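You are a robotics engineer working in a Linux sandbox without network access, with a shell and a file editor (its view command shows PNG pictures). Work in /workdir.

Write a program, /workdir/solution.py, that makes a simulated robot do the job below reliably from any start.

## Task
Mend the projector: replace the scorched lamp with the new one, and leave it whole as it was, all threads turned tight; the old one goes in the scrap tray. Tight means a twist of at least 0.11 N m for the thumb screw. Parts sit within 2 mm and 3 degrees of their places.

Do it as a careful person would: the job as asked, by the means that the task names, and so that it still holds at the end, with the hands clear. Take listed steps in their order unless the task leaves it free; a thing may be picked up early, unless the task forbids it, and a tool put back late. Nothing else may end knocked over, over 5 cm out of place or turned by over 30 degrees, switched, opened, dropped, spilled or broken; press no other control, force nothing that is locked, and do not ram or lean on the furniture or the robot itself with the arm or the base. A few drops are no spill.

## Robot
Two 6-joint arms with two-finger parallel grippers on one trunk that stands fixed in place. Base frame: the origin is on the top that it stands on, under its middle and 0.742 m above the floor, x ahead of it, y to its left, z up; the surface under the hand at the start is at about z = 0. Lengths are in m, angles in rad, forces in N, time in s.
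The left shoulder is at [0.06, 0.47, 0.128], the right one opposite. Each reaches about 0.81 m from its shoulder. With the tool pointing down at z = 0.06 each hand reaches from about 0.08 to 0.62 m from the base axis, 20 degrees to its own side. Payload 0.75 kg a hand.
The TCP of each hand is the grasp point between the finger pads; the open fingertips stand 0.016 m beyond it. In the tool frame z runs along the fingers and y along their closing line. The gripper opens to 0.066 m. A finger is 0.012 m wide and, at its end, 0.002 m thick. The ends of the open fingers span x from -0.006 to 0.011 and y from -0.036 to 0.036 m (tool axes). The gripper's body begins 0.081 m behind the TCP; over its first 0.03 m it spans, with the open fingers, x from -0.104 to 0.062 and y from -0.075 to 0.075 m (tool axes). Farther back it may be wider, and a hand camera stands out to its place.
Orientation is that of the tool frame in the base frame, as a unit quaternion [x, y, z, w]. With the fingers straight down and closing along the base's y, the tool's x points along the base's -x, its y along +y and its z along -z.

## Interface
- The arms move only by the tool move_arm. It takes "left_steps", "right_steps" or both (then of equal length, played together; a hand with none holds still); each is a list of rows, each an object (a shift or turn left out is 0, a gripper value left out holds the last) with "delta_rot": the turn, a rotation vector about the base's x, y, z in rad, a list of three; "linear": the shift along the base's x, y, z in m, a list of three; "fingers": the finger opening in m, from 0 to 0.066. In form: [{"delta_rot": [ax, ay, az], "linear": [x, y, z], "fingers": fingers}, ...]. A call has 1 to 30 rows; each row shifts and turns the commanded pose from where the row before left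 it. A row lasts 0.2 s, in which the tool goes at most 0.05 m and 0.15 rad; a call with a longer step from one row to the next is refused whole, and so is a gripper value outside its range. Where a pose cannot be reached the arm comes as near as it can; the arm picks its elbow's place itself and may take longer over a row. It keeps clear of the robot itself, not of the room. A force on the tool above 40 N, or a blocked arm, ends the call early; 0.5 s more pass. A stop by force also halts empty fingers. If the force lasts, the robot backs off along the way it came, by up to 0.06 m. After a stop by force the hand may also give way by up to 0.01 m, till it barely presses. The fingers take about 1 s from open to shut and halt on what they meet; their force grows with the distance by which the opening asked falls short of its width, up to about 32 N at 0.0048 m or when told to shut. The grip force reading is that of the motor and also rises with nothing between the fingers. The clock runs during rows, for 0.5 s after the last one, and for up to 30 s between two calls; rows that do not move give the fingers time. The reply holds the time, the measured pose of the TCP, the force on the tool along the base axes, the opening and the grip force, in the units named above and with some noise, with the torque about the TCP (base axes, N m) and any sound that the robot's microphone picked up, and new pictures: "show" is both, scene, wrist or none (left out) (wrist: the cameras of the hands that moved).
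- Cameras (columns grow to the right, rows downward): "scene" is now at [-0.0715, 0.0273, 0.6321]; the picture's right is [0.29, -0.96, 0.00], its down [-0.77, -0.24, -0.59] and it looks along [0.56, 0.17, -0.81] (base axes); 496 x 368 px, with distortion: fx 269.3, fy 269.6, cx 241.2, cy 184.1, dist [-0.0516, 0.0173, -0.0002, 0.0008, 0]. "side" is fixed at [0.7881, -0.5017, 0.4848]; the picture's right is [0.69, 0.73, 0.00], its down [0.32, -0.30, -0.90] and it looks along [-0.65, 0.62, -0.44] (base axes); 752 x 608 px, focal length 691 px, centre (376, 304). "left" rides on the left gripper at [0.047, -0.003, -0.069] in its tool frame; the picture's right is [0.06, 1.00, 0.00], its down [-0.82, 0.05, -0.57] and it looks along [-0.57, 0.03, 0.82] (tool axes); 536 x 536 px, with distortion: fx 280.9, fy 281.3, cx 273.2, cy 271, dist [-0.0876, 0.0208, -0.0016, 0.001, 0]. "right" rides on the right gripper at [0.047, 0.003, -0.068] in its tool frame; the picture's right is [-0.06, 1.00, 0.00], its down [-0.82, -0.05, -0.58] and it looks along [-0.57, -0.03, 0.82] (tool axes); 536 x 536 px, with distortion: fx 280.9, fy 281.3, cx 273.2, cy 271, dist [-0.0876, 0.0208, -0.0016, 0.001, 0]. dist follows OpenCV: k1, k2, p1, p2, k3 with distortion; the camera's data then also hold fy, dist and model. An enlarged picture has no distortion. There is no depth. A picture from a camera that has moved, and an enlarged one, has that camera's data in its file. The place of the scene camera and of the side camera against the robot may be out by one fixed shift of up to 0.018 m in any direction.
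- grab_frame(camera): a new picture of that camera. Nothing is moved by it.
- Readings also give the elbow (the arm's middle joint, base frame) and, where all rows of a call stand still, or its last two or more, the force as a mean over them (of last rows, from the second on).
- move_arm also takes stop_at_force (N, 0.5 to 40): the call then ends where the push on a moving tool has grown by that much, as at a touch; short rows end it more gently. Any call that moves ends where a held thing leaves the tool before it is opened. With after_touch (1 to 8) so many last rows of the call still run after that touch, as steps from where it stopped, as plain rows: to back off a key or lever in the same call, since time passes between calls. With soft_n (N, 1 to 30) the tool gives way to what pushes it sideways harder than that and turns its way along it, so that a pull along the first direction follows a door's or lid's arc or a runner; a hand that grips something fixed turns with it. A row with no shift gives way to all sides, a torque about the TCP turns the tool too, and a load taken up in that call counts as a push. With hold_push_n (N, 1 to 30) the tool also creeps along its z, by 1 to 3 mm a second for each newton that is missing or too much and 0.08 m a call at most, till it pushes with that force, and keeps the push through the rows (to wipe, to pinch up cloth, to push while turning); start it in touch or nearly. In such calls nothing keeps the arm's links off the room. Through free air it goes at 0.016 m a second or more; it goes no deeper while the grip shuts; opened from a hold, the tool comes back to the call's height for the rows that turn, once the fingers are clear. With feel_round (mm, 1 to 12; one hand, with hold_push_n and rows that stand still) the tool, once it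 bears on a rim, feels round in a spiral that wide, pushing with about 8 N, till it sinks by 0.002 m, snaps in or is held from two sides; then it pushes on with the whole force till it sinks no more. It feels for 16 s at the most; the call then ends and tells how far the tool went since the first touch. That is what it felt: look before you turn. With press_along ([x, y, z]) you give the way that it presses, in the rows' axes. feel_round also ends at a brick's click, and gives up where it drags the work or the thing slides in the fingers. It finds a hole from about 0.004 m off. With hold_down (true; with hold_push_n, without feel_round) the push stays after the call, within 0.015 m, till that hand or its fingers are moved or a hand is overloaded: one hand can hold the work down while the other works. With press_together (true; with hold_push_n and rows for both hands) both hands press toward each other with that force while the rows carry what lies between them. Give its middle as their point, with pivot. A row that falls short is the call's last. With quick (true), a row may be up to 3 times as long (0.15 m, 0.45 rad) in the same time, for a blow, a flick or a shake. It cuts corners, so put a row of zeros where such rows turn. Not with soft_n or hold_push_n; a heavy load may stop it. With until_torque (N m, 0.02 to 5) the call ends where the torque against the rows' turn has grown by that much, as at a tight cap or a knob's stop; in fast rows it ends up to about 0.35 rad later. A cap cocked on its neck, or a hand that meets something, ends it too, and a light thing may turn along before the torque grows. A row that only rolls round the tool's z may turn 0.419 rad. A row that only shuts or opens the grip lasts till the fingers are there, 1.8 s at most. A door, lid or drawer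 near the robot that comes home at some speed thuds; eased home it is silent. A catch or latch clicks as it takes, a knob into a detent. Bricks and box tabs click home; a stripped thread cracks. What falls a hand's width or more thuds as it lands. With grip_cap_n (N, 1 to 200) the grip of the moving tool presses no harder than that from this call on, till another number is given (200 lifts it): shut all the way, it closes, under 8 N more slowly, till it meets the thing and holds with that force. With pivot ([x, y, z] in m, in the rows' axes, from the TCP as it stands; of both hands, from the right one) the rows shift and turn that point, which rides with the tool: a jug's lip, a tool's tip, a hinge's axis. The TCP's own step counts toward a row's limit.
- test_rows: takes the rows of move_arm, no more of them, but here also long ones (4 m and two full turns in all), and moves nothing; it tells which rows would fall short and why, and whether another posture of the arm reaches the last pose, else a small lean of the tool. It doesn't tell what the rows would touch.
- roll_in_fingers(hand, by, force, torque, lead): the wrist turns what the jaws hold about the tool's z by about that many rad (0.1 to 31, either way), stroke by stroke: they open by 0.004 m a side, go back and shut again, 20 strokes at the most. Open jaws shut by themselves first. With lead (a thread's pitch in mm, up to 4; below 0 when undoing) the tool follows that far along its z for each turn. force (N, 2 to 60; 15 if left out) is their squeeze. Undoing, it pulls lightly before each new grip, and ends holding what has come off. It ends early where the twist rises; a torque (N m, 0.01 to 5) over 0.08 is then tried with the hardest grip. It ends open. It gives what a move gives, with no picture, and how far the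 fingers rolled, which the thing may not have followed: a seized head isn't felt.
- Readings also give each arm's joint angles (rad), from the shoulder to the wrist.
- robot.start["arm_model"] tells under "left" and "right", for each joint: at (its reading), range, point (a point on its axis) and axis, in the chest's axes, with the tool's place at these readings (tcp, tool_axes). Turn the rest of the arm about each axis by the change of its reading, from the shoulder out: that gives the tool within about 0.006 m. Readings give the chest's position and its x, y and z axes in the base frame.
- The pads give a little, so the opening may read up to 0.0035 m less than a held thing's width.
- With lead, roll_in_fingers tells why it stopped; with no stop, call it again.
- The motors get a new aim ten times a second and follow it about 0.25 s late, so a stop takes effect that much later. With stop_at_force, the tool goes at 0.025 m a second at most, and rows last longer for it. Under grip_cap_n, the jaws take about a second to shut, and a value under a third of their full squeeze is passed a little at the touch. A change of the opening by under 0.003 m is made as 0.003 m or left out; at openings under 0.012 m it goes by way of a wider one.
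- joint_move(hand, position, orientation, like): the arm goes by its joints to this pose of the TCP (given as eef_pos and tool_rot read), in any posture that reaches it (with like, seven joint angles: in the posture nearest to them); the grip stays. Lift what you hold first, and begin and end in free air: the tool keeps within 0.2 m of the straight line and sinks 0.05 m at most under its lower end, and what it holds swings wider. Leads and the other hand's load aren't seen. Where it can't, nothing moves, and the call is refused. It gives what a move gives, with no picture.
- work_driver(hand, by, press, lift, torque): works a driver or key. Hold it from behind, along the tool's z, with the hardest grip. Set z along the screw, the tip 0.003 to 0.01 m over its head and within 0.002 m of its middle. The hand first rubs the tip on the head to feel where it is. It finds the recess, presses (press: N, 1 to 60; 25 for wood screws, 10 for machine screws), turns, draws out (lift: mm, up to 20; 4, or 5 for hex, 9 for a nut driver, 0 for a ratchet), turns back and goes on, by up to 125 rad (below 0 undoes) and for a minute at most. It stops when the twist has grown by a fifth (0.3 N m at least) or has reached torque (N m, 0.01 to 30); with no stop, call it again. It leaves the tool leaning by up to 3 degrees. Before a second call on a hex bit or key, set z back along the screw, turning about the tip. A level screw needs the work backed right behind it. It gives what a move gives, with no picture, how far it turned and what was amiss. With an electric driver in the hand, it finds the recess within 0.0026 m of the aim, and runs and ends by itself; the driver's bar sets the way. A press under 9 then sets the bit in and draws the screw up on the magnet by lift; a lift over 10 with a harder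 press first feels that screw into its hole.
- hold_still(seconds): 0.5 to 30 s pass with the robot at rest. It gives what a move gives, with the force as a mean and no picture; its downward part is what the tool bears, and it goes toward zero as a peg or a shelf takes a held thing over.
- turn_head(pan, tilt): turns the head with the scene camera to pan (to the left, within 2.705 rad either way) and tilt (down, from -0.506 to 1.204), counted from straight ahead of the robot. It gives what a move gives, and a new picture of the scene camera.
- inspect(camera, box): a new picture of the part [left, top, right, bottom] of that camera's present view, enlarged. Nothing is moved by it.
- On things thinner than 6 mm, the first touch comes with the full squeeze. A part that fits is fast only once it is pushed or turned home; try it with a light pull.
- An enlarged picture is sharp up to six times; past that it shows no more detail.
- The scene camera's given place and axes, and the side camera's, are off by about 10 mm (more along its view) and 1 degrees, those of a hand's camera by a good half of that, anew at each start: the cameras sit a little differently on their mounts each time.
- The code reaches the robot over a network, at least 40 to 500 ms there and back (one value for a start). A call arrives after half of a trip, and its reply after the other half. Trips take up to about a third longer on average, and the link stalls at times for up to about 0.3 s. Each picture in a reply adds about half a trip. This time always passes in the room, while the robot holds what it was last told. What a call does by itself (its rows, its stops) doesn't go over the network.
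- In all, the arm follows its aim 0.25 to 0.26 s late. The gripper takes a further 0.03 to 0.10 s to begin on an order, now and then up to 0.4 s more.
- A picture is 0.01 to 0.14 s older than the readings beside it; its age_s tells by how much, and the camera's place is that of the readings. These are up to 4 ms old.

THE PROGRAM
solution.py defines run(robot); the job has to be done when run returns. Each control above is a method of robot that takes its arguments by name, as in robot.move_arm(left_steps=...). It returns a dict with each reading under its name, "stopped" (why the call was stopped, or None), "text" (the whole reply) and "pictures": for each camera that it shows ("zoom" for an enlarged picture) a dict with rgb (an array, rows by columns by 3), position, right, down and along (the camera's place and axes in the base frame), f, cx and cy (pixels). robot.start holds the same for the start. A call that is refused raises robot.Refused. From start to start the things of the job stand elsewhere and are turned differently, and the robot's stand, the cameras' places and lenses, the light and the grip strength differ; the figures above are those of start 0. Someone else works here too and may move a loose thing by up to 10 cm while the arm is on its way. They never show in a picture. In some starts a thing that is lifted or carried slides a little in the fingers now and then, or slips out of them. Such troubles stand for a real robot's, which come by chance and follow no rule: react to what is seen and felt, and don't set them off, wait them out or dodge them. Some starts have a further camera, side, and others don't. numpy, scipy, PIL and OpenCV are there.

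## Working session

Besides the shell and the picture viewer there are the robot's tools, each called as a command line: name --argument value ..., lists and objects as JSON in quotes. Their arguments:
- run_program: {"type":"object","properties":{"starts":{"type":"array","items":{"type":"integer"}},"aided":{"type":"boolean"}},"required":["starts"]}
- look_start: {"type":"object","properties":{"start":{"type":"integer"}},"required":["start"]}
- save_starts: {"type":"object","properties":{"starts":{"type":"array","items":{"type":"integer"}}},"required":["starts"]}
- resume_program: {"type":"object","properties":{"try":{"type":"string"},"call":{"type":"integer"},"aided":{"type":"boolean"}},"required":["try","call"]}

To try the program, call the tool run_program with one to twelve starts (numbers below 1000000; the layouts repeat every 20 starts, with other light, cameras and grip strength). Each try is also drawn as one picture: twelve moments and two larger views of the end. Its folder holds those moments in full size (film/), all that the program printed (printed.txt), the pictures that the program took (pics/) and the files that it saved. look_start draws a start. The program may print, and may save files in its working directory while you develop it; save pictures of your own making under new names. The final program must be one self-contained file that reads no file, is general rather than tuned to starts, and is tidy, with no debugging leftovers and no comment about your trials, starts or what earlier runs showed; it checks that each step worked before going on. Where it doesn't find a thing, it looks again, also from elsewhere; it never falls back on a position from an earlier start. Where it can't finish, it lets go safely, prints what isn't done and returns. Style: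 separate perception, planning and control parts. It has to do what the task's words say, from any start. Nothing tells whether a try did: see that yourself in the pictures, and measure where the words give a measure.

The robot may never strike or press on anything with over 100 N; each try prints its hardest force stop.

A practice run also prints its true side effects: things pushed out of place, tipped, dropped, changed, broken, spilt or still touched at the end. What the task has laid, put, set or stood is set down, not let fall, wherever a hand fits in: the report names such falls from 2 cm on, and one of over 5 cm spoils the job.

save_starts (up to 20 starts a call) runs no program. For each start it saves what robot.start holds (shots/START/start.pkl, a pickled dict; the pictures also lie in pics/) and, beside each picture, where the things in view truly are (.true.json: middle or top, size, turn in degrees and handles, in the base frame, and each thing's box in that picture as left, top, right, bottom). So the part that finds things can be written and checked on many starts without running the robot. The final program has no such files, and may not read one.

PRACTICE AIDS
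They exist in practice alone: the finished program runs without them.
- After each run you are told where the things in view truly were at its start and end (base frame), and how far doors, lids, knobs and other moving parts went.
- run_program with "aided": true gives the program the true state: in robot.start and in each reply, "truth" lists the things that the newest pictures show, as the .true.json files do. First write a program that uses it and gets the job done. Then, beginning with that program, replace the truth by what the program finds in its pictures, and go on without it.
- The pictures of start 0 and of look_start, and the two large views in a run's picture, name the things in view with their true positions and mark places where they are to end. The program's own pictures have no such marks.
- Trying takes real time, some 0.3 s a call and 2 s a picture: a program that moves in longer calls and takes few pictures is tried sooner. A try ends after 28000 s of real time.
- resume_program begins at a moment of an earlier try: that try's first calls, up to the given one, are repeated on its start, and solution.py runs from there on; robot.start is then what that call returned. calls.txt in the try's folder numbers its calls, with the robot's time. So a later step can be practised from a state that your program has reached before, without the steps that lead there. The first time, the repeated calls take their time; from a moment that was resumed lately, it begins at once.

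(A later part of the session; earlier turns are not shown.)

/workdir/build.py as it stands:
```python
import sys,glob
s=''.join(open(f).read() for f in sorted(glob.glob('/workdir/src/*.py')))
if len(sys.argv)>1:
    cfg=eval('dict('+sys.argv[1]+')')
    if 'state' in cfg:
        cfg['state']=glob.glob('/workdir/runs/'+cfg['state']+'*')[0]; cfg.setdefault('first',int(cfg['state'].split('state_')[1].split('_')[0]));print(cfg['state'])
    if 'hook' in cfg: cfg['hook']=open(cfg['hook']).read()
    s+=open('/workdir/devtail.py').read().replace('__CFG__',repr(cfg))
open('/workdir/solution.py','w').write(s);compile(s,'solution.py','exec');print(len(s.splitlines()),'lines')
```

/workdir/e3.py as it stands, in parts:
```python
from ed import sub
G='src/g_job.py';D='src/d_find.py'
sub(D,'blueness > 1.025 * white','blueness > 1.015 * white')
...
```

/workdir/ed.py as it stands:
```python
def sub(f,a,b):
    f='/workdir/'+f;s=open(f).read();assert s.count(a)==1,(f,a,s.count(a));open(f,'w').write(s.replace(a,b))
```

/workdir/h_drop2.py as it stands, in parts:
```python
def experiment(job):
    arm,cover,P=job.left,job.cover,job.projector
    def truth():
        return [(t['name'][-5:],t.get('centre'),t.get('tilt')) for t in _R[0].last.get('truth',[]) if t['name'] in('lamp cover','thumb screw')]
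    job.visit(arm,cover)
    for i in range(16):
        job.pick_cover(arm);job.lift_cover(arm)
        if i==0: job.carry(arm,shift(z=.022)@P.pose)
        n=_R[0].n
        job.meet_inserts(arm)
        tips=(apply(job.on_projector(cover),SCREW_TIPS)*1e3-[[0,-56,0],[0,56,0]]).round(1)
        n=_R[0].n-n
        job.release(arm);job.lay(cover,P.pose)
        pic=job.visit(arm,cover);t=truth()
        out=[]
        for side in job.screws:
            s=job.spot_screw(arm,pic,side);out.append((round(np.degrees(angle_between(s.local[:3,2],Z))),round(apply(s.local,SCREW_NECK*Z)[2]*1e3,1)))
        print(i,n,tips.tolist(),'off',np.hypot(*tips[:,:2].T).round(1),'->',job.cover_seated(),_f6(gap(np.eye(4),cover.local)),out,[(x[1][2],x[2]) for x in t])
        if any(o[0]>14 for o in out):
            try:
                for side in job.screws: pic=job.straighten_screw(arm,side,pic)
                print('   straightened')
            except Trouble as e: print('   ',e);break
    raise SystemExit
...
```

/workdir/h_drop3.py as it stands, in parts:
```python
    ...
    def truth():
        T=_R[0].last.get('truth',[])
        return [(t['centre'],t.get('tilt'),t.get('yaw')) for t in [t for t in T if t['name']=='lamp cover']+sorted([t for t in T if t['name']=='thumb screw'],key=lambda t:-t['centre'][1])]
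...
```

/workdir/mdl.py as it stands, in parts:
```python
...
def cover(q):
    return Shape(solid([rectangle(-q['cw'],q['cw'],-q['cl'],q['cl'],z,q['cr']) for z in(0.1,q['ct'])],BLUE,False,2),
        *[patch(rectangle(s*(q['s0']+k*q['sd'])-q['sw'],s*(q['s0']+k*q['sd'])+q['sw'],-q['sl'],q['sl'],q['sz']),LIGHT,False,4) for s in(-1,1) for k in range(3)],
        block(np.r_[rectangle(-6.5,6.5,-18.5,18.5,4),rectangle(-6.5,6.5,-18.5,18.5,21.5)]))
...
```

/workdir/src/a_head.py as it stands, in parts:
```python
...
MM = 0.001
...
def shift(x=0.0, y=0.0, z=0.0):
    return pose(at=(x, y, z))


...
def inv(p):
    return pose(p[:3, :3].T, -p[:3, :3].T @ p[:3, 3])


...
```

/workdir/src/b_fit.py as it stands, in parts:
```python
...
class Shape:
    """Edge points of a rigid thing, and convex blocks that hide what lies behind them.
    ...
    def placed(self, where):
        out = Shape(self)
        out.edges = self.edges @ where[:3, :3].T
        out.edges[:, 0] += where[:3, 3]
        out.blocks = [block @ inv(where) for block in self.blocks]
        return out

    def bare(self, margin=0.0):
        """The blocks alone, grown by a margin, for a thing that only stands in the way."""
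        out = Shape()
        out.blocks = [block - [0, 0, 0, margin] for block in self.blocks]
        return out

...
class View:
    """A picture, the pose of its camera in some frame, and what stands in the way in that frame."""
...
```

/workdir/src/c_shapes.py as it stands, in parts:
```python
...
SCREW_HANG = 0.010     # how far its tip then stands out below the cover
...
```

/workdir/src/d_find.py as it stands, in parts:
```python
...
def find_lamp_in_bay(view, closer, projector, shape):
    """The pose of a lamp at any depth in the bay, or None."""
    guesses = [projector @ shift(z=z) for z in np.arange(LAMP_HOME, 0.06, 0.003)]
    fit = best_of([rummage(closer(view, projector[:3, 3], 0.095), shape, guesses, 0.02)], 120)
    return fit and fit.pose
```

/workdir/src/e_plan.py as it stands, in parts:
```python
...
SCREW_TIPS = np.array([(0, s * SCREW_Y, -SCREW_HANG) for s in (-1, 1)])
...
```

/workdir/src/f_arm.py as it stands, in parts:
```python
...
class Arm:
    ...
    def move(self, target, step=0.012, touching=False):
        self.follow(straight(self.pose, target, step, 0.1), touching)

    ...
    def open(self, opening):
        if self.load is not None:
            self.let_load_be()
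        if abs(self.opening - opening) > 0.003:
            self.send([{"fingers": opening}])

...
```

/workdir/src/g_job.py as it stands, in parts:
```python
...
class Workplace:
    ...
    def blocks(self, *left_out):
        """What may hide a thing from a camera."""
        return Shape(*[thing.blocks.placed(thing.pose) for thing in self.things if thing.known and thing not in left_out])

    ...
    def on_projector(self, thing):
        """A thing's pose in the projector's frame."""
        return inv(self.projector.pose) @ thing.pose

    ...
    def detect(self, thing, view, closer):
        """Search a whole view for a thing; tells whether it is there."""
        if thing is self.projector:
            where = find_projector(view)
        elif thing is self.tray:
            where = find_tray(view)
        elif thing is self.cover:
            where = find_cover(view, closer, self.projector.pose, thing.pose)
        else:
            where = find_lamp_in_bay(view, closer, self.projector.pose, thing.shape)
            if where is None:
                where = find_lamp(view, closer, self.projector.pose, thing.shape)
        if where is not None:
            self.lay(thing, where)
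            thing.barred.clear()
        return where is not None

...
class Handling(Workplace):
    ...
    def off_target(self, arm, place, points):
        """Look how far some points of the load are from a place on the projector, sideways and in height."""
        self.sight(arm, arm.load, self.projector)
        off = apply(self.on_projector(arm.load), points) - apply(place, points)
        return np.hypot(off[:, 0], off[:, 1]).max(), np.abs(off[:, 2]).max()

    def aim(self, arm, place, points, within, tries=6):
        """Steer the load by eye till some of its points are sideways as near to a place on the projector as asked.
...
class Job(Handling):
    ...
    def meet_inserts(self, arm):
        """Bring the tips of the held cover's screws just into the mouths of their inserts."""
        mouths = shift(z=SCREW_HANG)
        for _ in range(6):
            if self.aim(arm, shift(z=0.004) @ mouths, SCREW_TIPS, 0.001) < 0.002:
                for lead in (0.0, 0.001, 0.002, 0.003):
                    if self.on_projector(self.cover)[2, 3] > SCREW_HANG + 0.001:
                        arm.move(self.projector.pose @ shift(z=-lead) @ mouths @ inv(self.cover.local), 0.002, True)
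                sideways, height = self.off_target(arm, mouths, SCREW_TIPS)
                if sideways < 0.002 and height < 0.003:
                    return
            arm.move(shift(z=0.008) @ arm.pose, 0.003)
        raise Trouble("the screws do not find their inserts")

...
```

View /tmp/m.png

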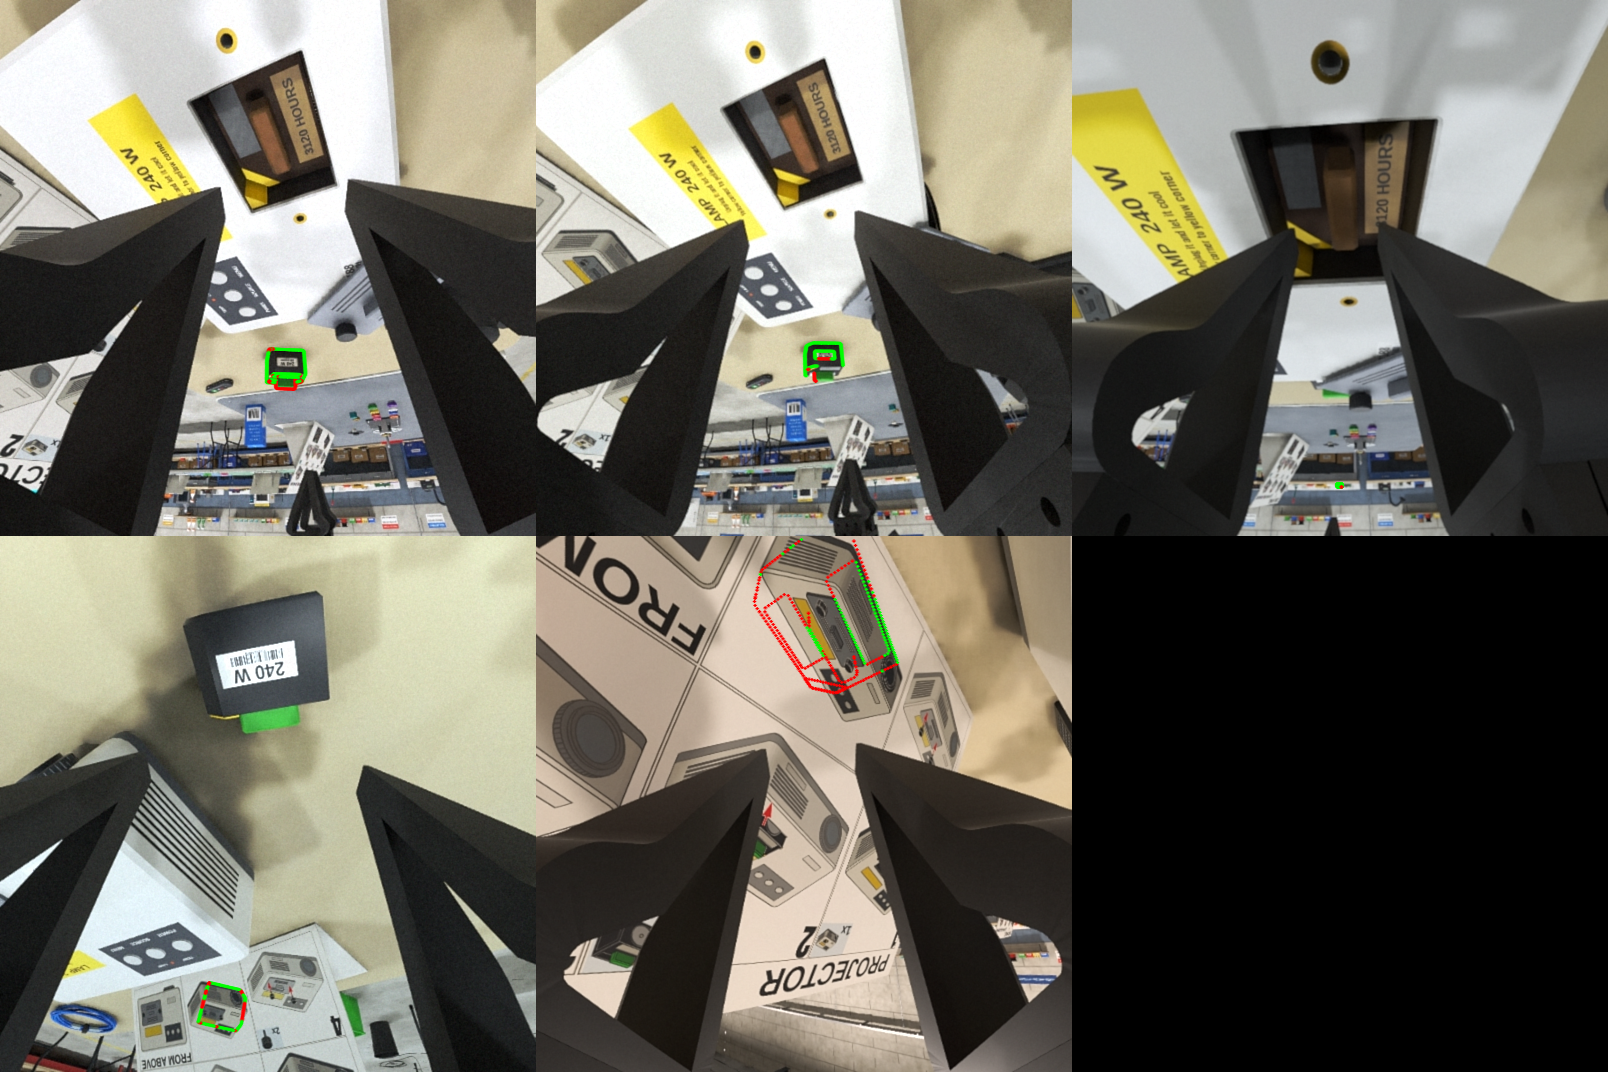

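```bash
cd /workdir && python3 - <<'E'
from ed import sub
sub('src/g_job.py','''        else:
            where = find_lamp_in_bay(view, closer, self.projector.pose, thing.shape)
''','''        else:
            twin = self.old_lamp if thing is self.new_lamp else self.new_lamp
            view = View(view.picture, view.camera, Shape(view.obstacles, twin.blocks.bare(0.02).placed(twin.pose)))
            where = find_lamp_in_bay(view, closer, self.projector.pose, thing.shape)
''')
sub('src/g_job.py','''"""Search a whole view for a thing; tells whether it is there."""''','''"""Search a whole view for a thing; tells whether it is there. The lamps look alike, so the other is masked widely."""''')
E
cat src/e_plan.py; sed -n 1,254p src/f_arm.py
```

```text
# ----------------------------------------------------------------------------------------------
# Planning: reach, clearance and routes of one arm
# ----------------------------------------------------------------------------------------------

class Kinematics:
    """The six turning joints of one arm, from the model that the robot tells."""

    def __init__(self, model, chest):
        self.offsets = np.zeros(6)       # true joint angles less read ones
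        self.used = [i for i, axis in enumerate(model["axis"]) if np.any(axis)]
        self.at = np.array(model["at"])[self.used]
        self.range = np.array(model["range"])[self.used]
        self.axes = np.array([unit(model["axis"][i]) for i in self.used])
        self.points = np.array(model["point"])[self.used] + chest
        self.tool = pose(Rotation.from_matrix(np.array(model["tool_axes"]).T).as_matrix(), model["tcp"] + chest)
        self.shoulder = self.points[1]
        self.roll_sense = np.sign(self.axes[5] @ self.tool[:3, 2])

    def chain(self, joints):
        """The tool's pose, and each joint's axis and a point on it."""
        link, axes, points = np.eye(4), [], []
        for axis, point, angle in zip(self.axes, self.points, joints - self.at):
            axes.append(link[:3, :3] @ axis)
            points.append(link[:3, :3] @ point + link[:3, 3])
            rot = cv2.Rodrigues(axis * angle)[0]
            link = link @ pose(rot, point - rot @ point)
        return link @ self.tool, np.array(axes), np.array(points)

    def forward(self, joints):
        """The tool's pose and its Jacobian."""
        tool, axes, points = self.chain(joints)
        return tool, np.c_[np.cross(axes, tool[:3, 3] - points), axes].T

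    def solve(self, target, near):
        """The joint angles next to near that give the target pose, or None; their ranges are not checked."""
        joints = np.array(near, float)
        for _ in range(25):
            tool, jacobian = self.forward(joints)
            miss = gap(tool, target)
            if np.abs(miss).max() < 2e-5:
                return joints
            step = np.linalg.solve(jacobian.T @ jacobian + 1e-6 * np.eye(6), jacobian.T @ miss)
            joints += step * min(1, 0.5 / np.abs(step).max())
        return None

    def stretch(self, tool):
        """Distance of the wrist from the shoulder."""
        return np.linalg.norm(apply(tool, (0, 0, -0.2)) - self.shoulder)

    def allows(self, joints, margin):
        """Whether the joints keep a margin from their stops, and the wrist from its straight position."""
        if joints is None:
            return False
        read = joints - self.offsets
        return read[4] > 0.15 + margin and np.all((read > self.range[:, 0] + margin) & (read < self.range[:, 1] - margin))

    def posture(self, tool):
        """Joint angles, elbow up, that reach a pose with some ease, or None."""
        if self.stretch(tool) > 0.592:
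            return None
        facing = heading(apply(tool, (0, 0, -0.2)) - self.shoulder)
        waist = self.at[0] + self.axes[0, 2] * wrap(facing - heading(self.points[4] - self.shoulder))
        joints = np.array([waist, 0.2, 1.7, 0, 1.2, 0])
        seed = self.chain(joints)[0]
        twist = inv(seed) @ upended(-seed[:3, 2]).T @ upended(-tool[:3, 2]) @ tool
        joints[5] = self.roll_sense * heading(twist[:3, 0])
        joints = self.solve(tool, joints)
        if joints is not None:
            joints[5] = wrap(joints[5])
        return joints if self.allows(joints, 0.15) and abs(joints[3]) < 1.5 else None


def spread(a, b, count):
    return np.linspace(np.asarray(a, float), np.asarray(b, float), count).reshape(-1, 3)


def finger_points(opening):
    """Points on the fingers' outer corners, in the tool frame."""
    y = opening / 2 / MM
    tips = [(-2, y, 16), (7, y, 16), (-2, y + 2.5, 16), (8.5, y + 2.5, 15)]
    roots = [(-28, y + 7, -56), (24, y + 5, -56), (-28, y + 35, -56), (24, y + 35, -56)]
    points = spread(tips, roots, 10)
    return MM * np.r_[points, points * [1, -1, 1]]


def palm_points():
    """Points on the gripper's body and its cameras, in the tool frame."""
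    grid = [(x, y, z) for x in (-45, 0, 45) for y in np.linspace(-75, 75, 7) for z in (-81, -115)]
    grid += [(x, y, z) for x in (-104, -75, 62) for y in (-45, 0, 45) for z in (-81, -115, -150)]
    return MM * np.array(grid + [(x, y, -57) for x in (35, 60) for y in (-15, 15)], float)


def box_points(low, high, count=3):
    """Points on a box's surface."""
    grid = np.stack(np.meshgrid(*np.linspace(low, high, count).T), -1).reshape(-1, 3)
    return grid[np.any((grid == low) | (grid == high), 1)]


def distances(points, shape):
    """How far each point stays outside a shape's blocks; near their corners it errs low."""
    return np.min([(points @ planes[:, :3].T + planes[:, 3]).max(1) for planes in shape.blocks], 0)


def post(a, b, radius):
    """A block round the stretch from a to b."""
    ring = apply(upended(unit(np.subtract(b, a))).T, circle(0, 0, 0, radius / MM, 8))
    return block(np.r_[ring + np.asarray(a) / MM, ring + np.asarray(b) / MM])


def straight(start, goal, step, swing):
    """Poses on the straight way to a goal, the start left out."""
    way = gap(start, goal)
    count = int(max(np.linalg.norm(way[:3]) / step, np.linalg.norm(way[3:]) / swing)) + 1
    return [moved(start, way * (k + 1) / count) for k in range(count)]


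def raised(tool, height):
    return shift(z=max(0.0, height - tool[2, 3])) @ tool


class Planner:
    """Tells which poses and routes one arm can take among obstacles."""

    PALM = palm_points()
    STEP, SWING = 0.03, 0.11

    def __init__(self, kinematics):
        self.kinematics = kinematics

    def clearance(self, tool, opening, obstacles, load=None):
        """The hand's least distance from obstacles, less a margin for each of its parts."""
        least = min(distances(apply(tool, finger_points(opening)), obstacles).min() - 0.003,
                    distances(apply(tool, self.PALM), obstacles).min() - 0.012,
                    distances(apply(tool, [(0, 0, -0.15), (0, 0, -0.2)]), obstacles).min() - 0.05)
        return least if load is None else min(least, distances(apply(tool, load), obstacles).min())

    def fits(self, tools, opening, obstacles):
        """Whether the hand can be at all of these poses."""
        return (all(self.clearance(tool, opening, obstacles) >= 0 for tool in tools)
                and all(self.kinematics.posture(tool) is not None for tool in tools))

    def easiest(self, grasps, places, obstacles):
        """The first grasp that fits a thing at all of its places, if possible without a long stretch; or None."""
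        options = [(grasp, [tool for place in places for tool in grasp.poses(place)]) for grasp in grasps]
        options.sort(key=lambda option: max(0.55, *map(self.kinematics.stretch, option[1])))
        return next((grasp for grasp, tools in options if self.fits(tools, grasp.opening, obstacles)), None)

    def follows(self, joints, path):
        """The joint angles along a path, or None where the arm cannot follow it."""
        track = [joints]
        for tool in path:
            track.append(self.kinematics.solve(tool, track[-1]))
            if not self.kinematics.allows(track[-1], 0.01) or np.abs(track[-1] - track[-2]).max() > 0.5:
                return None
        return np.array(track)

    def level_way(self, joints, start, goal, bow):
        """A path from start to goal that turns as the joints would; bow blends it toward their arc."""
        near, far = self.kinematics.solve(start, joints), self.kinematics.posture(goal)
        if near is None or far is None:
            return None
        count = int(np.abs(far - near).sum() / 0.05) + 2
        arc = [self.kinematics.chain(near + (far - near) * t)[0] for t in np.linspace(0, 1, count)]
        for tool, at in zip(arc, np.linspace(start[:3, 3], goal[:3, 3], count)):
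            tool[:3, 3] = at + bow * (tool[:3, 3] - at)
        path = [start]
        for tool, after in zip(arc[1:], arc[2:]):
            ahead = gap(path[-1], after)
            if np.linalg.norm(ahead[:3]) > self.STEP or np.linalg.norm(ahead[3:]) > self.SWING:
                path.append(tool)
        return path[1:] + [goal]

    def route(self, joints, start, goal, opening, obstacles, load=None):
        """The lowest way up, across and down to a goal that keeps clear of the obstacles, or None."""
        heights = np.arange(min(start[2, 3], goal[2, 3]), 0.33, 0.015)
        best, most = None, -0.004
        for height, bow in ((height, bow) for height in heights for bow in (0, 1, 0.4)):
            up, over = raised(start, height), raised(goal, height)
            across = self.level_way(joints, up, over, bow)
            if across is None:
                continue
            spare = min([self.clearance(tool, opening, obstacles, load) for tool in across[:-1]], default=1.0)
            path = straight(start, up, 0.015, 1) + [up] + across + [over] + straight(over, goal, 0.015, 1)
            if spare > most and self.follows(joints, path) is not None:
                best, most = path, spare + 0.002
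                if spare >= 0.012:
                    break
        return best

    def lookout(self, point, opening, obstacles):
        """A pose from which the hand's camera sees a point from above, or None."""
        outward = pose(at=point) @ turn(Z * heading(point - self.kinematics.shoulder))
        poses = (outward @ turn(Y * (np.pi - lean)) @ shift(z=-back)
                 for back in (0.1, 0.14) for lean in np.radians([0, 15, -15, 30, 45]))
        return next((tool for tool in poses if self.fits([raised(tool, tool[2, 3] + 0.02), tool], opening, obstacles)), None)


# ----------------------------------------------------------------------------------------------
# Planning: grasps, and how to get a lamp upright
# ----------------------------------------------------------------------------------------------

class Grasp:
    """The tool's pose in a thing's frame, the width between the pads, and the opening to come with."""

    PAD = np.array([0.0025, 0, 0.008])     # the middle of the pads' ends, in the tool frame

    def __init__(self, point, closing, approach, width, opening):
        y, z = unit(closing), unit(approach)
        self.pose = pose(np.c_[np.cross(y, z), y, z], point) @ shift(*-self.PAD)
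        self.width, self.opening = width, opening

    def poses(self, thing, back=0.04):
        """The tool's poses at the thing and drawn back from it."""
        return [thing @ self.pose, thing @ self.pose @ shift(z=-back)]

    def lean(self, thing):
        return angle_between((thing @ self.pose)[:3, 2], -Z)


def handle_grasp(point, lean, side):
    """A grasp on the faces of an upright tab. The camera lies to that side in y, and the hand leans toward it."""
    return Grasp(point, side * X, -np.cos(lean) * Z - side * np.sin(lean) * Y, 0.012, 0.028)


def screw_grasps(tipped):
    """Grasps on the head of a screw with that pose in its hole, which close across the plane of its tilt."""
    up = tipped[:3, :3].T @ Z
    return [Grasp((0, 0, SCREW_NECK - 0.005), sense * np.cross(Z, up), -Z - share * (up - Z), SCREW_HEAD, 0.036)
            for share in (0.5, 0.0, 1.0) for sense in (1, -1)]


def lamp_grasps():
    """Grasps on a lamp's tab, by its faces or ends, and across its body, whose fingers stay off the rest."""
    grasps = []
    for s in (-1, 1):
        for angle in np.radians(np.arange(-80, 81, 10)):
            along, aside = np.cos(angle) * Z, np.sin(angle)
            grasps += [Grasp((0, 0, 0.013), s * X, -along - aside * Y, 0.012, 0.028),
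                       Grasp((0, 0, 0.013), s * Y, -along - aside * X, 0.0415, 0.06)]
        for out in (X, -X, Y, -Y):
            point = out * (LAMP_BOX[1] @ np.abs(out) - 0.011) - 0.028 * Z
            grasps.append(Grasp(point, s * Z, -out, 0.056, 0.066))
    body = box(*(LAMP_BOX.T.ravel() / MM))
    return [g for g in grasps if distances(apply(g.pose, finger_points(g.opening)), body).min() > 0.003]


LAMP_GRASPS = lamp_grasps()
LAMP_POINTS = box_points(*LAMP_BOX)
SCREW_TIPS = np.array([(0, s * SCREW_Y, -SCREW_HANG) for s in (-1, 1)])
COVER_POINTS = np.r_[box_points(np.array([-0.042, -0.069, 0]), np.array([0.042, 0.069, 0.004]), 4), SCREW_TIPS]


def bay_grasp(planner, projector, point, rise, side, least):
    """The least leaning grasp, from least degrees on, on a tab in the bay that the arm can lift by rise, or None."""
    for lean in np.radians(np.arange(least, 30, 4)):
        grasp = handle_grasp(point, lean, side)
        tool = projector @ shift(z=rise) @ grasp.pose
        if planner.kinematics.stretch(tool) < 0.58 + 0.02 * lean and planner.kinematics.posture(tool) is not None:
            return grasp
    return None


def free_spots(shoulder, obstacles):
    """Places on the table in easy reach of an arm with room round them."""
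    ring = [shoulder * [1, 1, 0] + radius * np.array([np.cos(a), np.sin(a), 0])
            for radius in (0.28, 0.34, 0.4) for a in np.radians([-60, -45, -30, -15, 0, 15])]
    return [spot for spot in ring if np.all(distances(spot + np.outer([0.12, 0.1], Z), obstacles) > [0.1, 0.095])]


class LampPlanner:
    """Finds the next pick and place that brings a lamp to stand ready for a last grasp."""

    def __init__(self, planner, obstacles, spots, last, barred):
        self.planner, self.obstacles, self.spots, self.last = planner, obstacles, spots, last
        self.grasps = [grasp for grasp in LAMP_GRASPS if grasp not in barred]

    def fits(self, lamp, grasp):
        return self.planner.fits(grasp.poses(lamp), grasp.opening, self.obstacles)

    def ready(self, lamp):
        return lamp[2, 2] > 0.95 and self.fits(lamp, self.last)

    def picks(self, lamp, lean=0.0):
        """The grasps that the lamp allows where it is, those that lean about so much first."""
        level = [g for g in self.grasps if abs((lamp @ g.pose)[2, 1]) < 0.6 and g.lean(lamp) < 1.1]
        return [g for g in sorted(level, key=lambda g: abs(g.lean(lamp) - lean)) if self.fits(lamp, g)]

    def places(self, lamp, up, spots):
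        """Poses over spots with the axis up pointing upward, those nearest the lamp's first."""
        poses = [place for spot in spots for place in spun(spot, [lamp_rest(up)], 12)]
        return sorted(poses, key=lambda p: np.linalg.norm(gap(lamp, p) * [1, 1, 1, 0.1, 0.1, 0.1]))

    def put_away(self, lamp, in_hand, opening, spots):
        """A pose over one of the spots in which the hand can leave the lamp as it holds it, or None."""
        return next((place for place in self.places(lamp, upward_axis(lamp), spots)
                     if self.planner.fits([place @ inv(in_hand)], min(opening, 0.066), self.obstacles)), None)

    def standing_moves(self, lamp, count=None):
        """Grasps, each with the nearest place, that make the lamp ready at once."""
        places = self.places(lamp, Z, self.spots)[:count]
        for grasp in self.picks(lamp, 0.0 if lamp[2, 2] > 0.7 else 0.7):
            if grasp.lean(np.eye(4)) < 1.25:
                yield from islice(((grasp, p) for p in places if self.fits(p, grasp) and self.ready(p)), 1)

    def roomy_moves(self, lamp):
        """Grasps and places that only take the lamp to where it can be stood up."""
        picks = self.picks(lamp)
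        for place in self.places(lamp, upward_axis(lamp), self.spots) if picks else []:
            grasp = next((g for g in picks if self.fits(place, g)), None)
            if grasp is not None and next(self.standing_moves(place, 40), None):
                yield grasp, place

    def has_way(self, lamp, grasp, place):
        start, load = lamp @ grasp.pose, apply(inv(grasp.pose), LAMP_POINTS)
        return self.planner.route(self.planner.kinematics.posture(start), start, shift(z=0.02) @ place @ grasp.pose,
                                  grasp.width, self.obstacles, load) is not None

    def next_move(self, lamp):
        """The grasp and place of the next move, or None."""
        moves = chain(islice(self.standing_moves(lamp), 3), islice(self.roomy_moves(lamp), 6))
        return next((move for move in moves if self.has_way(lamp, *move)), None)


TABLE = box(-2000, 2000, -2000, 2000, -500, 0)


def stand(shoulders):
    """The head's pole and the arms' bases."""
    base = Shape(post((0, 0, 0), (0, 0, 0.02), 0.11), post((0, 0, 0), (0, 0, 0.19), 0.07), box(-200, 0, -50, 50, 0, 55))
    return Shape(post((0, 0, 0), (0, 0, 0.09), 0.05), post((0, 0, 0.08), (-0.13, 0, 0.45), 0.026),
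                 *[base.placed(shift(*at[:2])) for at in shoulders])


def surroundings(projector, leeway=0.0):
    """The projector with its lens, and the room behind it in which its leaflet may stand, set back by leeway."""
    leaflet = block([(x, y, z) for x, z in [(165, -107), (290, 160), (480, 160), (480, -107)] for y in (-310, 400)])
    return Shape(CASE_BLOCKS, box(-84, -70, 80, 165, -95, -12), leaflet.placed(shift(leeway))).placed(projector)


# ----------------------------------------------------------------------------------------------
# Control: the arms and the head
# ----------------------------------------------------------------------------------------------

class Trouble(Exception):
    """A step did not work."""


class Arm:
    """One soft arm with its hand and camera. Poses given and returned are true ones, as far as known."""

    STICKING = np.array([2.5, 11, 7, 3, 4, 4]) * 1e-3         # how far each joint trails its command
    STIFFNESS = np.array([150, 345, 365, 60, 120, 10.0])      # N m per rad
    CONTACT = 12.0                                            # N; more than friction makes the force read
    ROUGH, FINE = (2 * MM, 3 * MM, 0.03), (1 * MM, 1.6 * MM, 0.016)     # misses sideways, in height, in turn

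    def __init__(self, robot, name):
        self.robot, self.name = robot, name
        self.kinematics = Kinematics(robot.start["arm_model"][name], np.array(robot.start["chest position"]))
        self.planner = Planner(self.kinematics)
        self.side = np.sign(self.kinematics.shoulder[1])
        self.load = None
        self.heard = ""
        self.take(robot.start)
        self.aimed = levelled(self.read, self.read[2, 3])     # the commanded pose; the hands start pointing down
        self.sag = self.lead                                  # the part of the lead that only bears the arm's weight
        reach = self.kinematics.forward(self.joints)[1][:3]
        self.doubt = np.linalg.inv(np.eye(6) / 0.05 ** 2 + reach.T @ reach / 0.007 ** 2)     # covariance of the offsets
        self.learnt_at = np.full(6, np.inf)
        picture = Picture(robot.start["pictures"][name])
        self.mount = self.nominal_mount = inv(self.read) @ picture.reported
        self.mount_share = 0.0
        self.calibrate(picture)

    def take(self, reply):
        """Keep the readings of a reply."""
        name = self.name
        self.read = pose(Rotation.from_quat(reply[name + "_tool_rot"]).as_matrix(), reply[name + "_eef_pos"])
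        rounded = np.array(reply[name + "_joint angles"])[self.kinematics.used]
        exact = self.kinematics.solve(self.read, rounded)
        self.read_joints = rounded if exact is None else exact
        self.opening = reply[name + "_grip_width"]
        self.bearing = reply[name + "_wrist_force"][2]        # how hard the hand presses down, give or take friction
        self.twist = -np.array(reply[name + "_torque"]) @ self.read[:3, 2]
        self.heard += reply["text"]

    @property
    def joints(self):
        return self.read_joints + self.kinematics.offsets

    @property
    def pose(self):
        return self.kinematics.chain(self.joints)[0]

    @property
    def lead(self):
        """The commanded joint angles less the read ones."""
        commanded = self.kinematics.solve(self.aimed, self.read_joints)
        return np.zeros(6) if commanded is None else commanded - self.read_joints

    @property
    def trail(self):
        """The part of the lead that works against friction or presses on something."""
        return self.lead - self.sag

    @trail.setter
    def trail(self, trail):
        self.sag = self.lead - trail

    def links(self):
        """Blocks round the upper arm, the forearm and the hand."""
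        points = self.kinematics.chain(self.joints)[2]
        palm = Shape(box(-104, 62, -45, 45, -150, -81), box(-45, 45, -75, 75, -120, -81), box(-15, 15, -45, 45, -81, 16))
        return Shape(post(points[1], points[2], 0.04), post(points[2], points[4], 0.035),
                     post(points[4], points[5], 0.04), palm.placed(self.pose))

    def picture(self):
        return Picture(self.robot.grab_frame(camera=self.name)["pictures"][self.name])

    def view(self, picture, obstacles):
        return View(picture, self.pose @ self.mount, Shape(obstacles, gripper_blocks(self.opening).placed(self.pose)))

    def calibrate(self, picture):
        """Measure how the camera sits on the empty hand, if the fingers show better than before."""
        mount, fit = hand_camera_mount(picture, self.nominal_mount, self.opening)
        if fit.share > self.mount_share:
            self.mount, self.mount_share = mount, fit.share

    def learn(self, fit, rest, noise):
        """Refine the joints' offsets by a thing that is fitted at one pose and must be at another.

        noise tells how well its height and its turns about x, y and z are known. Gives its pose as seen after that.
        """
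        ahead, miss = inv(self.pose) @ fit.pose, gap(fit.pose, rest)[2:]
        _, axes, points = self.kinematics.chain(self.joints)
        slopes = np.c_[np.cross(axes, fit.pose[:3, 3] - points), axes].T[2:]
        weight = np.linalg.inv(slopes @ self.doubt @ slopes.T + np.diag(np.square(noise)))
        if fit.count > 100 and np.abs(self.read_joints - self.learnt_at)[:5].max() > 0.1 and miss @ weight @ miss < 36:
            gain = self.doubt @ slopes.T @ weight
            self.kinematics.offsets = self.kinematics.offsets + gain @ miss
            self.doubt = self.doubt - gain @ slopes @ self.doubt + np.eye(6) * 0.002 ** 2
            self.learnt_at = self.read_joints
        return self.pose @ ahead

    def send(self, rows, **options):
        """Play rows; tells whether they all ran."""
        for k in range(0, len(rows), 30):
            reply = self.robot.move_arm(**{self.name + "_steps": rows[k:k + 30]}, **options)
            self.take(reply)
            ran = not reply["stopped"] and "out of reach" not in reply["text"]
            for row in rows[k:k + 30]:
                self.aimed = moved(self.aimed, np.r_[row.get("linear", [0, 0, 0]), row.get("delta_rot", [0, 0, 0])])
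            if not ran:
                self.aimed = self.read
            if self.load is not None and ("left the tool" in reply["text"] or self.opening < 0.004):
                lost = self.let_load_be()
                raise Trouble(f"the {lost.name} slipped from the fingers")
            if not ran:
                return False
        return True

    def let_load_be(self):
        thing, self.load = self.load, None
        thing.put(thing.pose)
        return thing

    def command(self, aims):
        """Lead the command through joint angles; tells whether nothing stopped it."""
        tools = [self.aimed] + [self.kinematics.chain(joints - self.kinematics.offsets + self.sag)[0] for joints in aims]
        rows = []
        for before, after in zip(tools, tools[1:]):
            way = gap(before, after)
            count = int(max(np.linalg.norm(way[:3]) / 0.045, np.linalg.norm(way[3:]) / 0.14)) + 1
            rows += [{"linear": (way[:3] / count).tolist(), "delta_rot": (way[3:] / count).tolist()}] * count
        return self.send(rows + [{}])

    def slack(self):
        """The part of the trail that the joints' friction explains."""
        return np.clip(self.trail, -self.STICKING, self.STICKING)

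    def follow(self, path, touching=False):
        """Go along a path of poses, with each joint's command ahead of it by its sticking.

        When touching, a shortfall is kept in mind as pressure; else it is taken for friction.
        """
        track = self.planner.follows(self.joints, path)
        if track is None:
            raise Trouble(f"the {self.name} arm cannot reach {np.round(path[-1][:3, 3], 2)}")
        rest, trail, aims = track[0], self.slack(), []
        for joints in track[1:]:
            going = np.abs(joints - rest) > 0.0012
            trail = np.where(going, np.sign(joints - rest) * self.STICKING, trail)
            rest = np.where(going, joints, rest)
            aims.append(joints + trail)
        if not self.command(aims):
            raise Trouble(f"the {self.name} arm was stopped on its way")
        if not touching:
            if self.bearing > self.CONTACT:
                self.ease()
                raise Trouble(f"the {self.name} hand meets something")
            self.trail = np.where((self.joints - track[0]) * np.sign(trail) > 0.0015, trail, self.slack())

    def move(self, target, step=0.012, touching=False):
        self.follow(straight(self.pose, target, step, 0.1), touching)

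    def travel(self, goal, obstacles):
        """Go to a pose round the obstacles."""
        load = None if self.load is None else apply(self.load.local, self.load.points)
        path = self.planner.route(self.joints, self.pose, goal, self.opening, obstacles, load)
        if path is None:
            raise Trouble(f"the {self.name} arm has no free way to {np.round(goal[:3, 3], 2)}")
        self.follow(path)

    def miss(self, target):
        """How far the tool is from a pose sideways, in height and in turn."""
        miss = gap(self.pose, target)
        return np.array([np.hypot(*miss[:2]), abs(miss[2]), np.linalg.norm(miss[3:])])

    def settle(self, target, within):
        """Go to a pose in free air. The joints stick and slip, so the move is repeated, with ever wider bounds."""
        for attempt in range(12):
            if np.all(self.miss(target) < np.array(within) * max(1.0, 0.7 + 0.15 * attempt)):
                return
            self.move(target)
        raise Trouble(f"the {self.name} hand does not get to its place")

    def push(self, force):
        """Bear on what the hand holds with about this force; tells whether nothing stopped it."""
        joints = self.joints
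        lead = self.kinematics.forward(joints)[1][:3].T @ force / self.STIFFNESS
        lead += np.clip(8 * lead, -self.STICKING, self.STICKING)
        return self.command([joints + self.trail + (lead - self.trail) * part for part in (0.5, 1)])

    def ease(self):
        """Take the pressure off."""
        if np.abs(self.trail - self.slack()).max() > 0.002:
            self.command([self.joints + self.slack()])

    def centre(self):
        """Bring the command to where the arm is, so that it has no reason to creep."""
        self.command([self.joints])

    def lower(self, goal):
        """Lower the load to a pose, wiggling it under a few newtons where it catches; tells whether it gets there."""
        for wiggle in MM * np.array([(0, 0, 0), (0, 1, 0), (-1, 0, -1), (0, -1, -2), (1, 0, -4), (0, 1, -7)]):
            self.move(shift(*wiggle) @ goal, 0.004, touching=True)
            if self.pose[2, 3] < goal[2, 3] + 0.004:
                return True
        self.ease()
        return self.pose[2, 3] < goal[2, 3] + 0.004

    def draw_back(self, distance):
        """Draw the hand back along its fingers, as much of the distance as the arm can follow."""
        path = straight(self.pose, self.pose @ shift(z=-distance), 0.008, 0.1)
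        while path and self.planner.follows(self.joints, path) is None:
            path.pop()
        if path:
            self.follow(path)

    def touch_down(self, expected, beyond=0.016):
        """Lower the load to about a pose and on till it rests; tells whether it does."""
        for depth in np.arange(0.002, beyond, 0.003):
            target = shift(z=-depth) @ expected
            self.move(target, 0.005, touching=True)
            if self.pose[2, 3] - target[2, 3] > 0.003:
                self.ease()
                return True
        self.ease()
        return False

    def roll(self, angle, step=0.41, **options):
        """Turn the wrist's last joint alone; tells whether nothing stopped it."""
        count = int(abs(angle) / step) + 1
        return self.send([{"delta_rot": (self.aimed[:3, 2] * angle / count).tolist()}] * count, **options)

    def room_to_roll(self, sense):
        """How far the wrist can still turn about the tool's z in that sense."""
        return 2.85 - sense * self.kinematics.roll_sense * self.read_joints[5]

    def open(self, opening):
        if self.load is not None:
            self.let_load_be()
        if abs(self.opening - opening) > 0.003:
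            self.send([{"fingers": opening}])

    def close(self, width, squeeze=200):
        """Shut the fingers on something of that width."""
        self.send([{"fingers": 0.0}], grip_cap_n=squeeze)
        if not -0.0045 < self.opening - width < 0.003:
            raise Trouble(f"the {self.name} hand holds {self.opening / MM:.0f} mm instead of {width / MM:.0f} mm")
```

```bash
cd /workdir && grep -h " met " runs/0{47,52,53,57,58,61}_*/dev.txt | wc -l; for r in runs/0{57,58,61}_*; do echo -n "$(basename $r) "; grep " met " $r/dev.txt | sed 's/.*met//' | tr '\n' ' '; echo; done; grep -n "met " runs/061_start147/dev.txt; cat h_drop3.py tdrops.py
```

```text
67
057_start77  8 [[0.0, 0.8, -1.9], [-0.1, 0.8, -2.2]] 
057_start78  14 [[0.7, 0.6, 0.1], [0.0, 0.6, 0.3]] 
057_start83  5 [[0.8, 0.8, -2.4], [0.6, 0.8, -1.7]] 
057_start85  18 [[-0.3, -0.1, -1.8], [-0.0, -0.1, -1.2]] 
057_start86  5 [[-0.3, -1.5, 0.5], [-0.6, -1.5, 0.3]] 
057_start87  10 [[1.1, 0.8, -0.2], [1.3, 0.8, -0.2]] 
057_start88  8 [[0.0, 1.4, -1.6], [0.8, 1.4, -1.2]] 
057_start89 
057_start90  15 [[0.7, 1.1, -1.2], [0.8, 1.1, -0.9]] 
057_start91  8 [[0.6, -0.2, 0.5], [0.4, -0.2, 1.0]] 
057_start92  12 [[0.7, 0.7, -2.3], [0.6, 0.7, -2.1]] 
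057_start93  10 [[0.2, 1.1, -0.7], [0.0, 1.1, -0.2]] 
058_start140  8 [[0.7, -0.5, 0.3], [-0.0, -0.5, -0.1]] 
058_start55  5 [[-0.5, -0.9, 0.8], [-0.4, -0.9, 0.8]] 
058_start56  5 [[0.2, -0.6, 0.7], [0.5, -0.6, 0.2]] 
058_start57  5 [[0.8, 0.0, -0.4], [1.4, 0.0, -0.8]] 
058_start58  14 [[-0.6, 0.3, -0.3], [-0.4, 0.3, 0.2]] 
058_start89  10 [[-0.8, -0.8, -1.1], [-0.6, -0.8, -1.2]] 
058_start94  5 [[-0.9, -0.7, -0.2], [-0.5, -0.7, -0.0]] 
058_start95  13 [[-0.6, -1.1, -0.5], [0.5, -1.1, -0.6]] 
058_start96  11 [[0.1, -0.5, 0.7], [0.4, -0.5, 0.1]] 
058_start97  5 [[-0.7, -0.4, -0.5], [-0.5, -0.4, -0.6]] 
058_start98  5 [[0.3, -0.2, 0.7], [0.7, -0.2, 0.5]] 
058_start99  11 [[1.1, 0.3, -0.3], [0.5, 0.3, 0.2]] 
061_start141  9 [[1.0, 1.0, -1.6], [0.4, 1.0, -1.7]] 
061_start142  5 [[-1.1, -0.9, -0.2], [0.1, -0.9, -0.4]] 
061_start143  10 [[-0.1, 1.2, -0.3], [-0.0, 1.2, 0.1]] 
061_start144  16 [[1.1, 0.5, -1.0], [0.6, 0.5, -0.4]] 
061_start145  8 [[0.8, 0.2, -0.3], [0.4, 0.2, -0.3]] 
061_start146  5 [[1.1, -0.4, -2.1], [1.2, -0.4, -1.7]] 
061_start147  10 [[-0.7, 0.5, -2.2], [0.4, 0.5, -2.3]] 
061_start148  13 [[-0.6, 0.4, -0.2], [-0.2, 0.4, -0.0]] 
061_start149  10 [[0.1, 0.8, -1.6], [0.3, 0.8, -1.6]] 
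061_start150  5 [[1.1, -1.0, 0.7], [1.0, -1.0, 0.3]] 
061_start151  14 [[0.1, -0.1, -0.3], [-0.1, -0.1, -0.1]] 
061_start152  5 [[-0.5, 0.8, -1.4], [-0.2, 0.8, -1.1]] 
194: 352   593   met 10 [[-0.7, 0.5, -2.2], [0.4, 0.5, -2.3]]
def experiment(job):
    import pickle
    arm,cover,P=job.left,job.cover,job.projector
    rng=np.random.default_rng(CFG.get('seed',0))
    def truth():
        T=_R[0].last.get('truth',[])
        return [(t['centre'],t.get('tilt'),t.get('yaw')) for t in [t for t in T if t['name']=='lamp cover']+sorted([t for t in T if t['name']=='thumb screw'],key=lambda t:-t['centre'][1])]
    grasp=bay_grasp(arm.planner,P.pose,(0,0.011,0.014),0.03,arm.side,8)
    fresh=True;bad=0
    for i in range(CFG['n']):
      try:
        if fresh:
            job.visit(arm,cover)
            for side in job.screws: job.straighten_screw(arm,side)
            job.pick_cover(arm);job.lift_cover(arm);job.carry(arm,shift(z=.022)@P.pose);job.sight(arm,cover,P);fresh=False
        else:
            arm.settle(cover.pose@grasp.pose,arm.ROUGH);arm.close(.012);cover.put(cover.pose,arm);arm.load=cover
            arm.move(shift(z=.016)@arm.pose,.005)
        a=rng.uniform(0,6.28);r=rng.uniform(0,CFG.get('r',1)*1e-3);h=rng.uniform(*CFG['h'])*1e-3
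        for _ in range(5):
            job.aim(arm,shift(z=max(.014,h)),SCREW_TIPS,.001)
            if h>=.014: break
            arm.move(P.pose@shift(z=h)@inv(cover.local),.002,True)
            if job.off_target(arm,shift(z=h),SCREW_TIPS)[0]<.002: break
            arm.move(shift(z=.008)@arm.pose,.003)
        t0=truth();arm.ease()
        tips=(apply(job.on_projector(cover),SCREW_TIPS[::-1])*1e3-[[0,56,0],[0,-56,0]]).round(1)
        arm.open(.028);heard=_R[0].last.get('heard');job.lay(cover,P.pose)
        job.sight(arm,cover);t1=truth()
        pickle.dump((i,_R[0].n,tips,t0,t1,heard),open('drops.pkl','ab'))
        if len(t1)<3 or any(x[1]>3 or abs(x[0][2]-.117)>.0015 for x in t1[1:]) or not job.cover_seated():
            print(i,tips.tolist(),t0,t1,heard);fresh=True;arm.draw_back(.04)
        bad=0
      except Trouble as e:
        print(i,e);bad+=1
        if 'not in the cover' in str(e) or bad>3: break
        job.recover();job.open_bay();fresh=True
    raise SystemExit
if k==7: experiment(job)
import pickle,sys,glob,numpy as np
R=[]
for p in sys.argv[1:]:
    f=open(glob.glob('runs/'+p+'*')[0]+'/drops.pkl','rb')
    while True:
        try: R.append(pickle.load(f))
        except EOFError: break
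rows=[]
for i,n,tips,t0,t1,heard in R:
    if len(t0)<3: continue
    ok=len(t1)==3 and all(x[1]<3 and abs(x[0][2]-.117)<.0015 for x in t1[1:])
    dy=[abs((b[2]-a[2]+45)%90-45) for a,b in zip(t0[1:],t1[1:])]
    rows.append((round(t0[0][0][2]*1e3-115),tips[:,2].mean()+10,np.hypot(*tips[:,:2].T).max(),ok,max(dy,default=99)))
A=np.array(rows,float)
for h in np.unique(A[:,0]):
    a=A[A[:,0]==h];print(int(h),len(a),'vis',a[:,1].mean().round(1),'off',a[:,2].mean().round(1),'bad',int((1-a[:,3]).sum()),'yaw',np.sort(a[:,4]).astype(int).tolist())
```

```bash
cd /workdir && python3 tdrops.py $(basename runs/065_*) 2>&1 | cut -c1-200 | head -60
```

```text
8 4 vis 7.2 off 1.5 bad 1 yaw [0, 1, 3, 3]
9 2 vis 7.4 off 0.6 bad 0 yaw [0, 1]
10 6 vis 9.5 off 1.0 bad 0 yaw [1, 1, 2, 2, 4, 5]
11 3 vis 9.8 off 0.8 bad 0 yaw [1, 2, 3]
12 4 vis 11.3 off 0.6 bad 0 yaw [0, 0, 1, 1]
13 6 vis 12.1 off 1.0 bad 0 yaw [2, 2, 3, 3, 4, 11]
14 6 vis 13.4 off 1.1 bad 0 yaw [0, 1, 2, 2, 3, 5]
15 3 vis 14.4 off 1.0 bad 0 yaw [1, 1, 1]
16 5 vis 15.0 off 1.0 bad 1 yaw [1, 1, 5, 5, 5]
17 2 vis 16.0 off 0.9 bad 1 yaw [1, 34]
```

```bash
cd /workdir && python3 - <<'E'
from ed import sub
sub('src/g_job.py','''        """Bring the tips of the held cover's screws just into the mouths of their inserts."""
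        mouths = shift(z=SCREW_HANG)
        for _ in range(6):
            if self.aim(arm, shift(z=0.004) @ mouths, SCREW_TIPS, 0.001) < 0.002:
                for lead in (0.0, 0.001, 0.002, 0.003):
                    if self.on_projector(self.cover)[2, 3] > SCREW_HANG + 0.001:
                        arm.move(self.projector.pose @ shift(z=-lead) @ mouths @ inv(self.cover.local), 0.002, True)
                sideways, height = self.off_target(arm, mouths, SCREW_TIPS)
                if sideways < 0.002 and height < 0.003:
                    return
''','''        """Bring the tips of the held cover's screws to the mouths of their inserts, short of the threads."""
        mouths = shift(z=SCREW_HANG + 0.001)
        for attempt in range(8):
            if self.aim(arm, shift(z=0.003) @ mouths, SCREW_TIPS, 0.001) < 0.002:
                for lead in (-0.001, 0.0, 0.001, 0.002):
                    if self.on_projector(self.cover)[2, 3] > mouths[2, 3] + 0.0015:
                        arm.move(self.projector.pose @ shift(z=-lead) @ mouths @ inv(self.cover.local), 0.002, True)
                sideways, height = self.off_target(arm, mouths, SCREW_TIPS)
                if sideways < (1.3 + 0.1 * attempt) * MM and height < 0.002:
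                    return
''')
s=open('h_drop3.py').read()
a=s.index("        a=rng.uniform");b=s.index("        t0=truth()")
s=s[:a]+"        job.meet_inserts(arm)\n"+s[b:]
open('h_drop4.py','w').write(s)
E
python3 build.py "halt=0,hook='h_drop4.py',skip=(1,5,6),n=22"
```

```text
2122 lines
```

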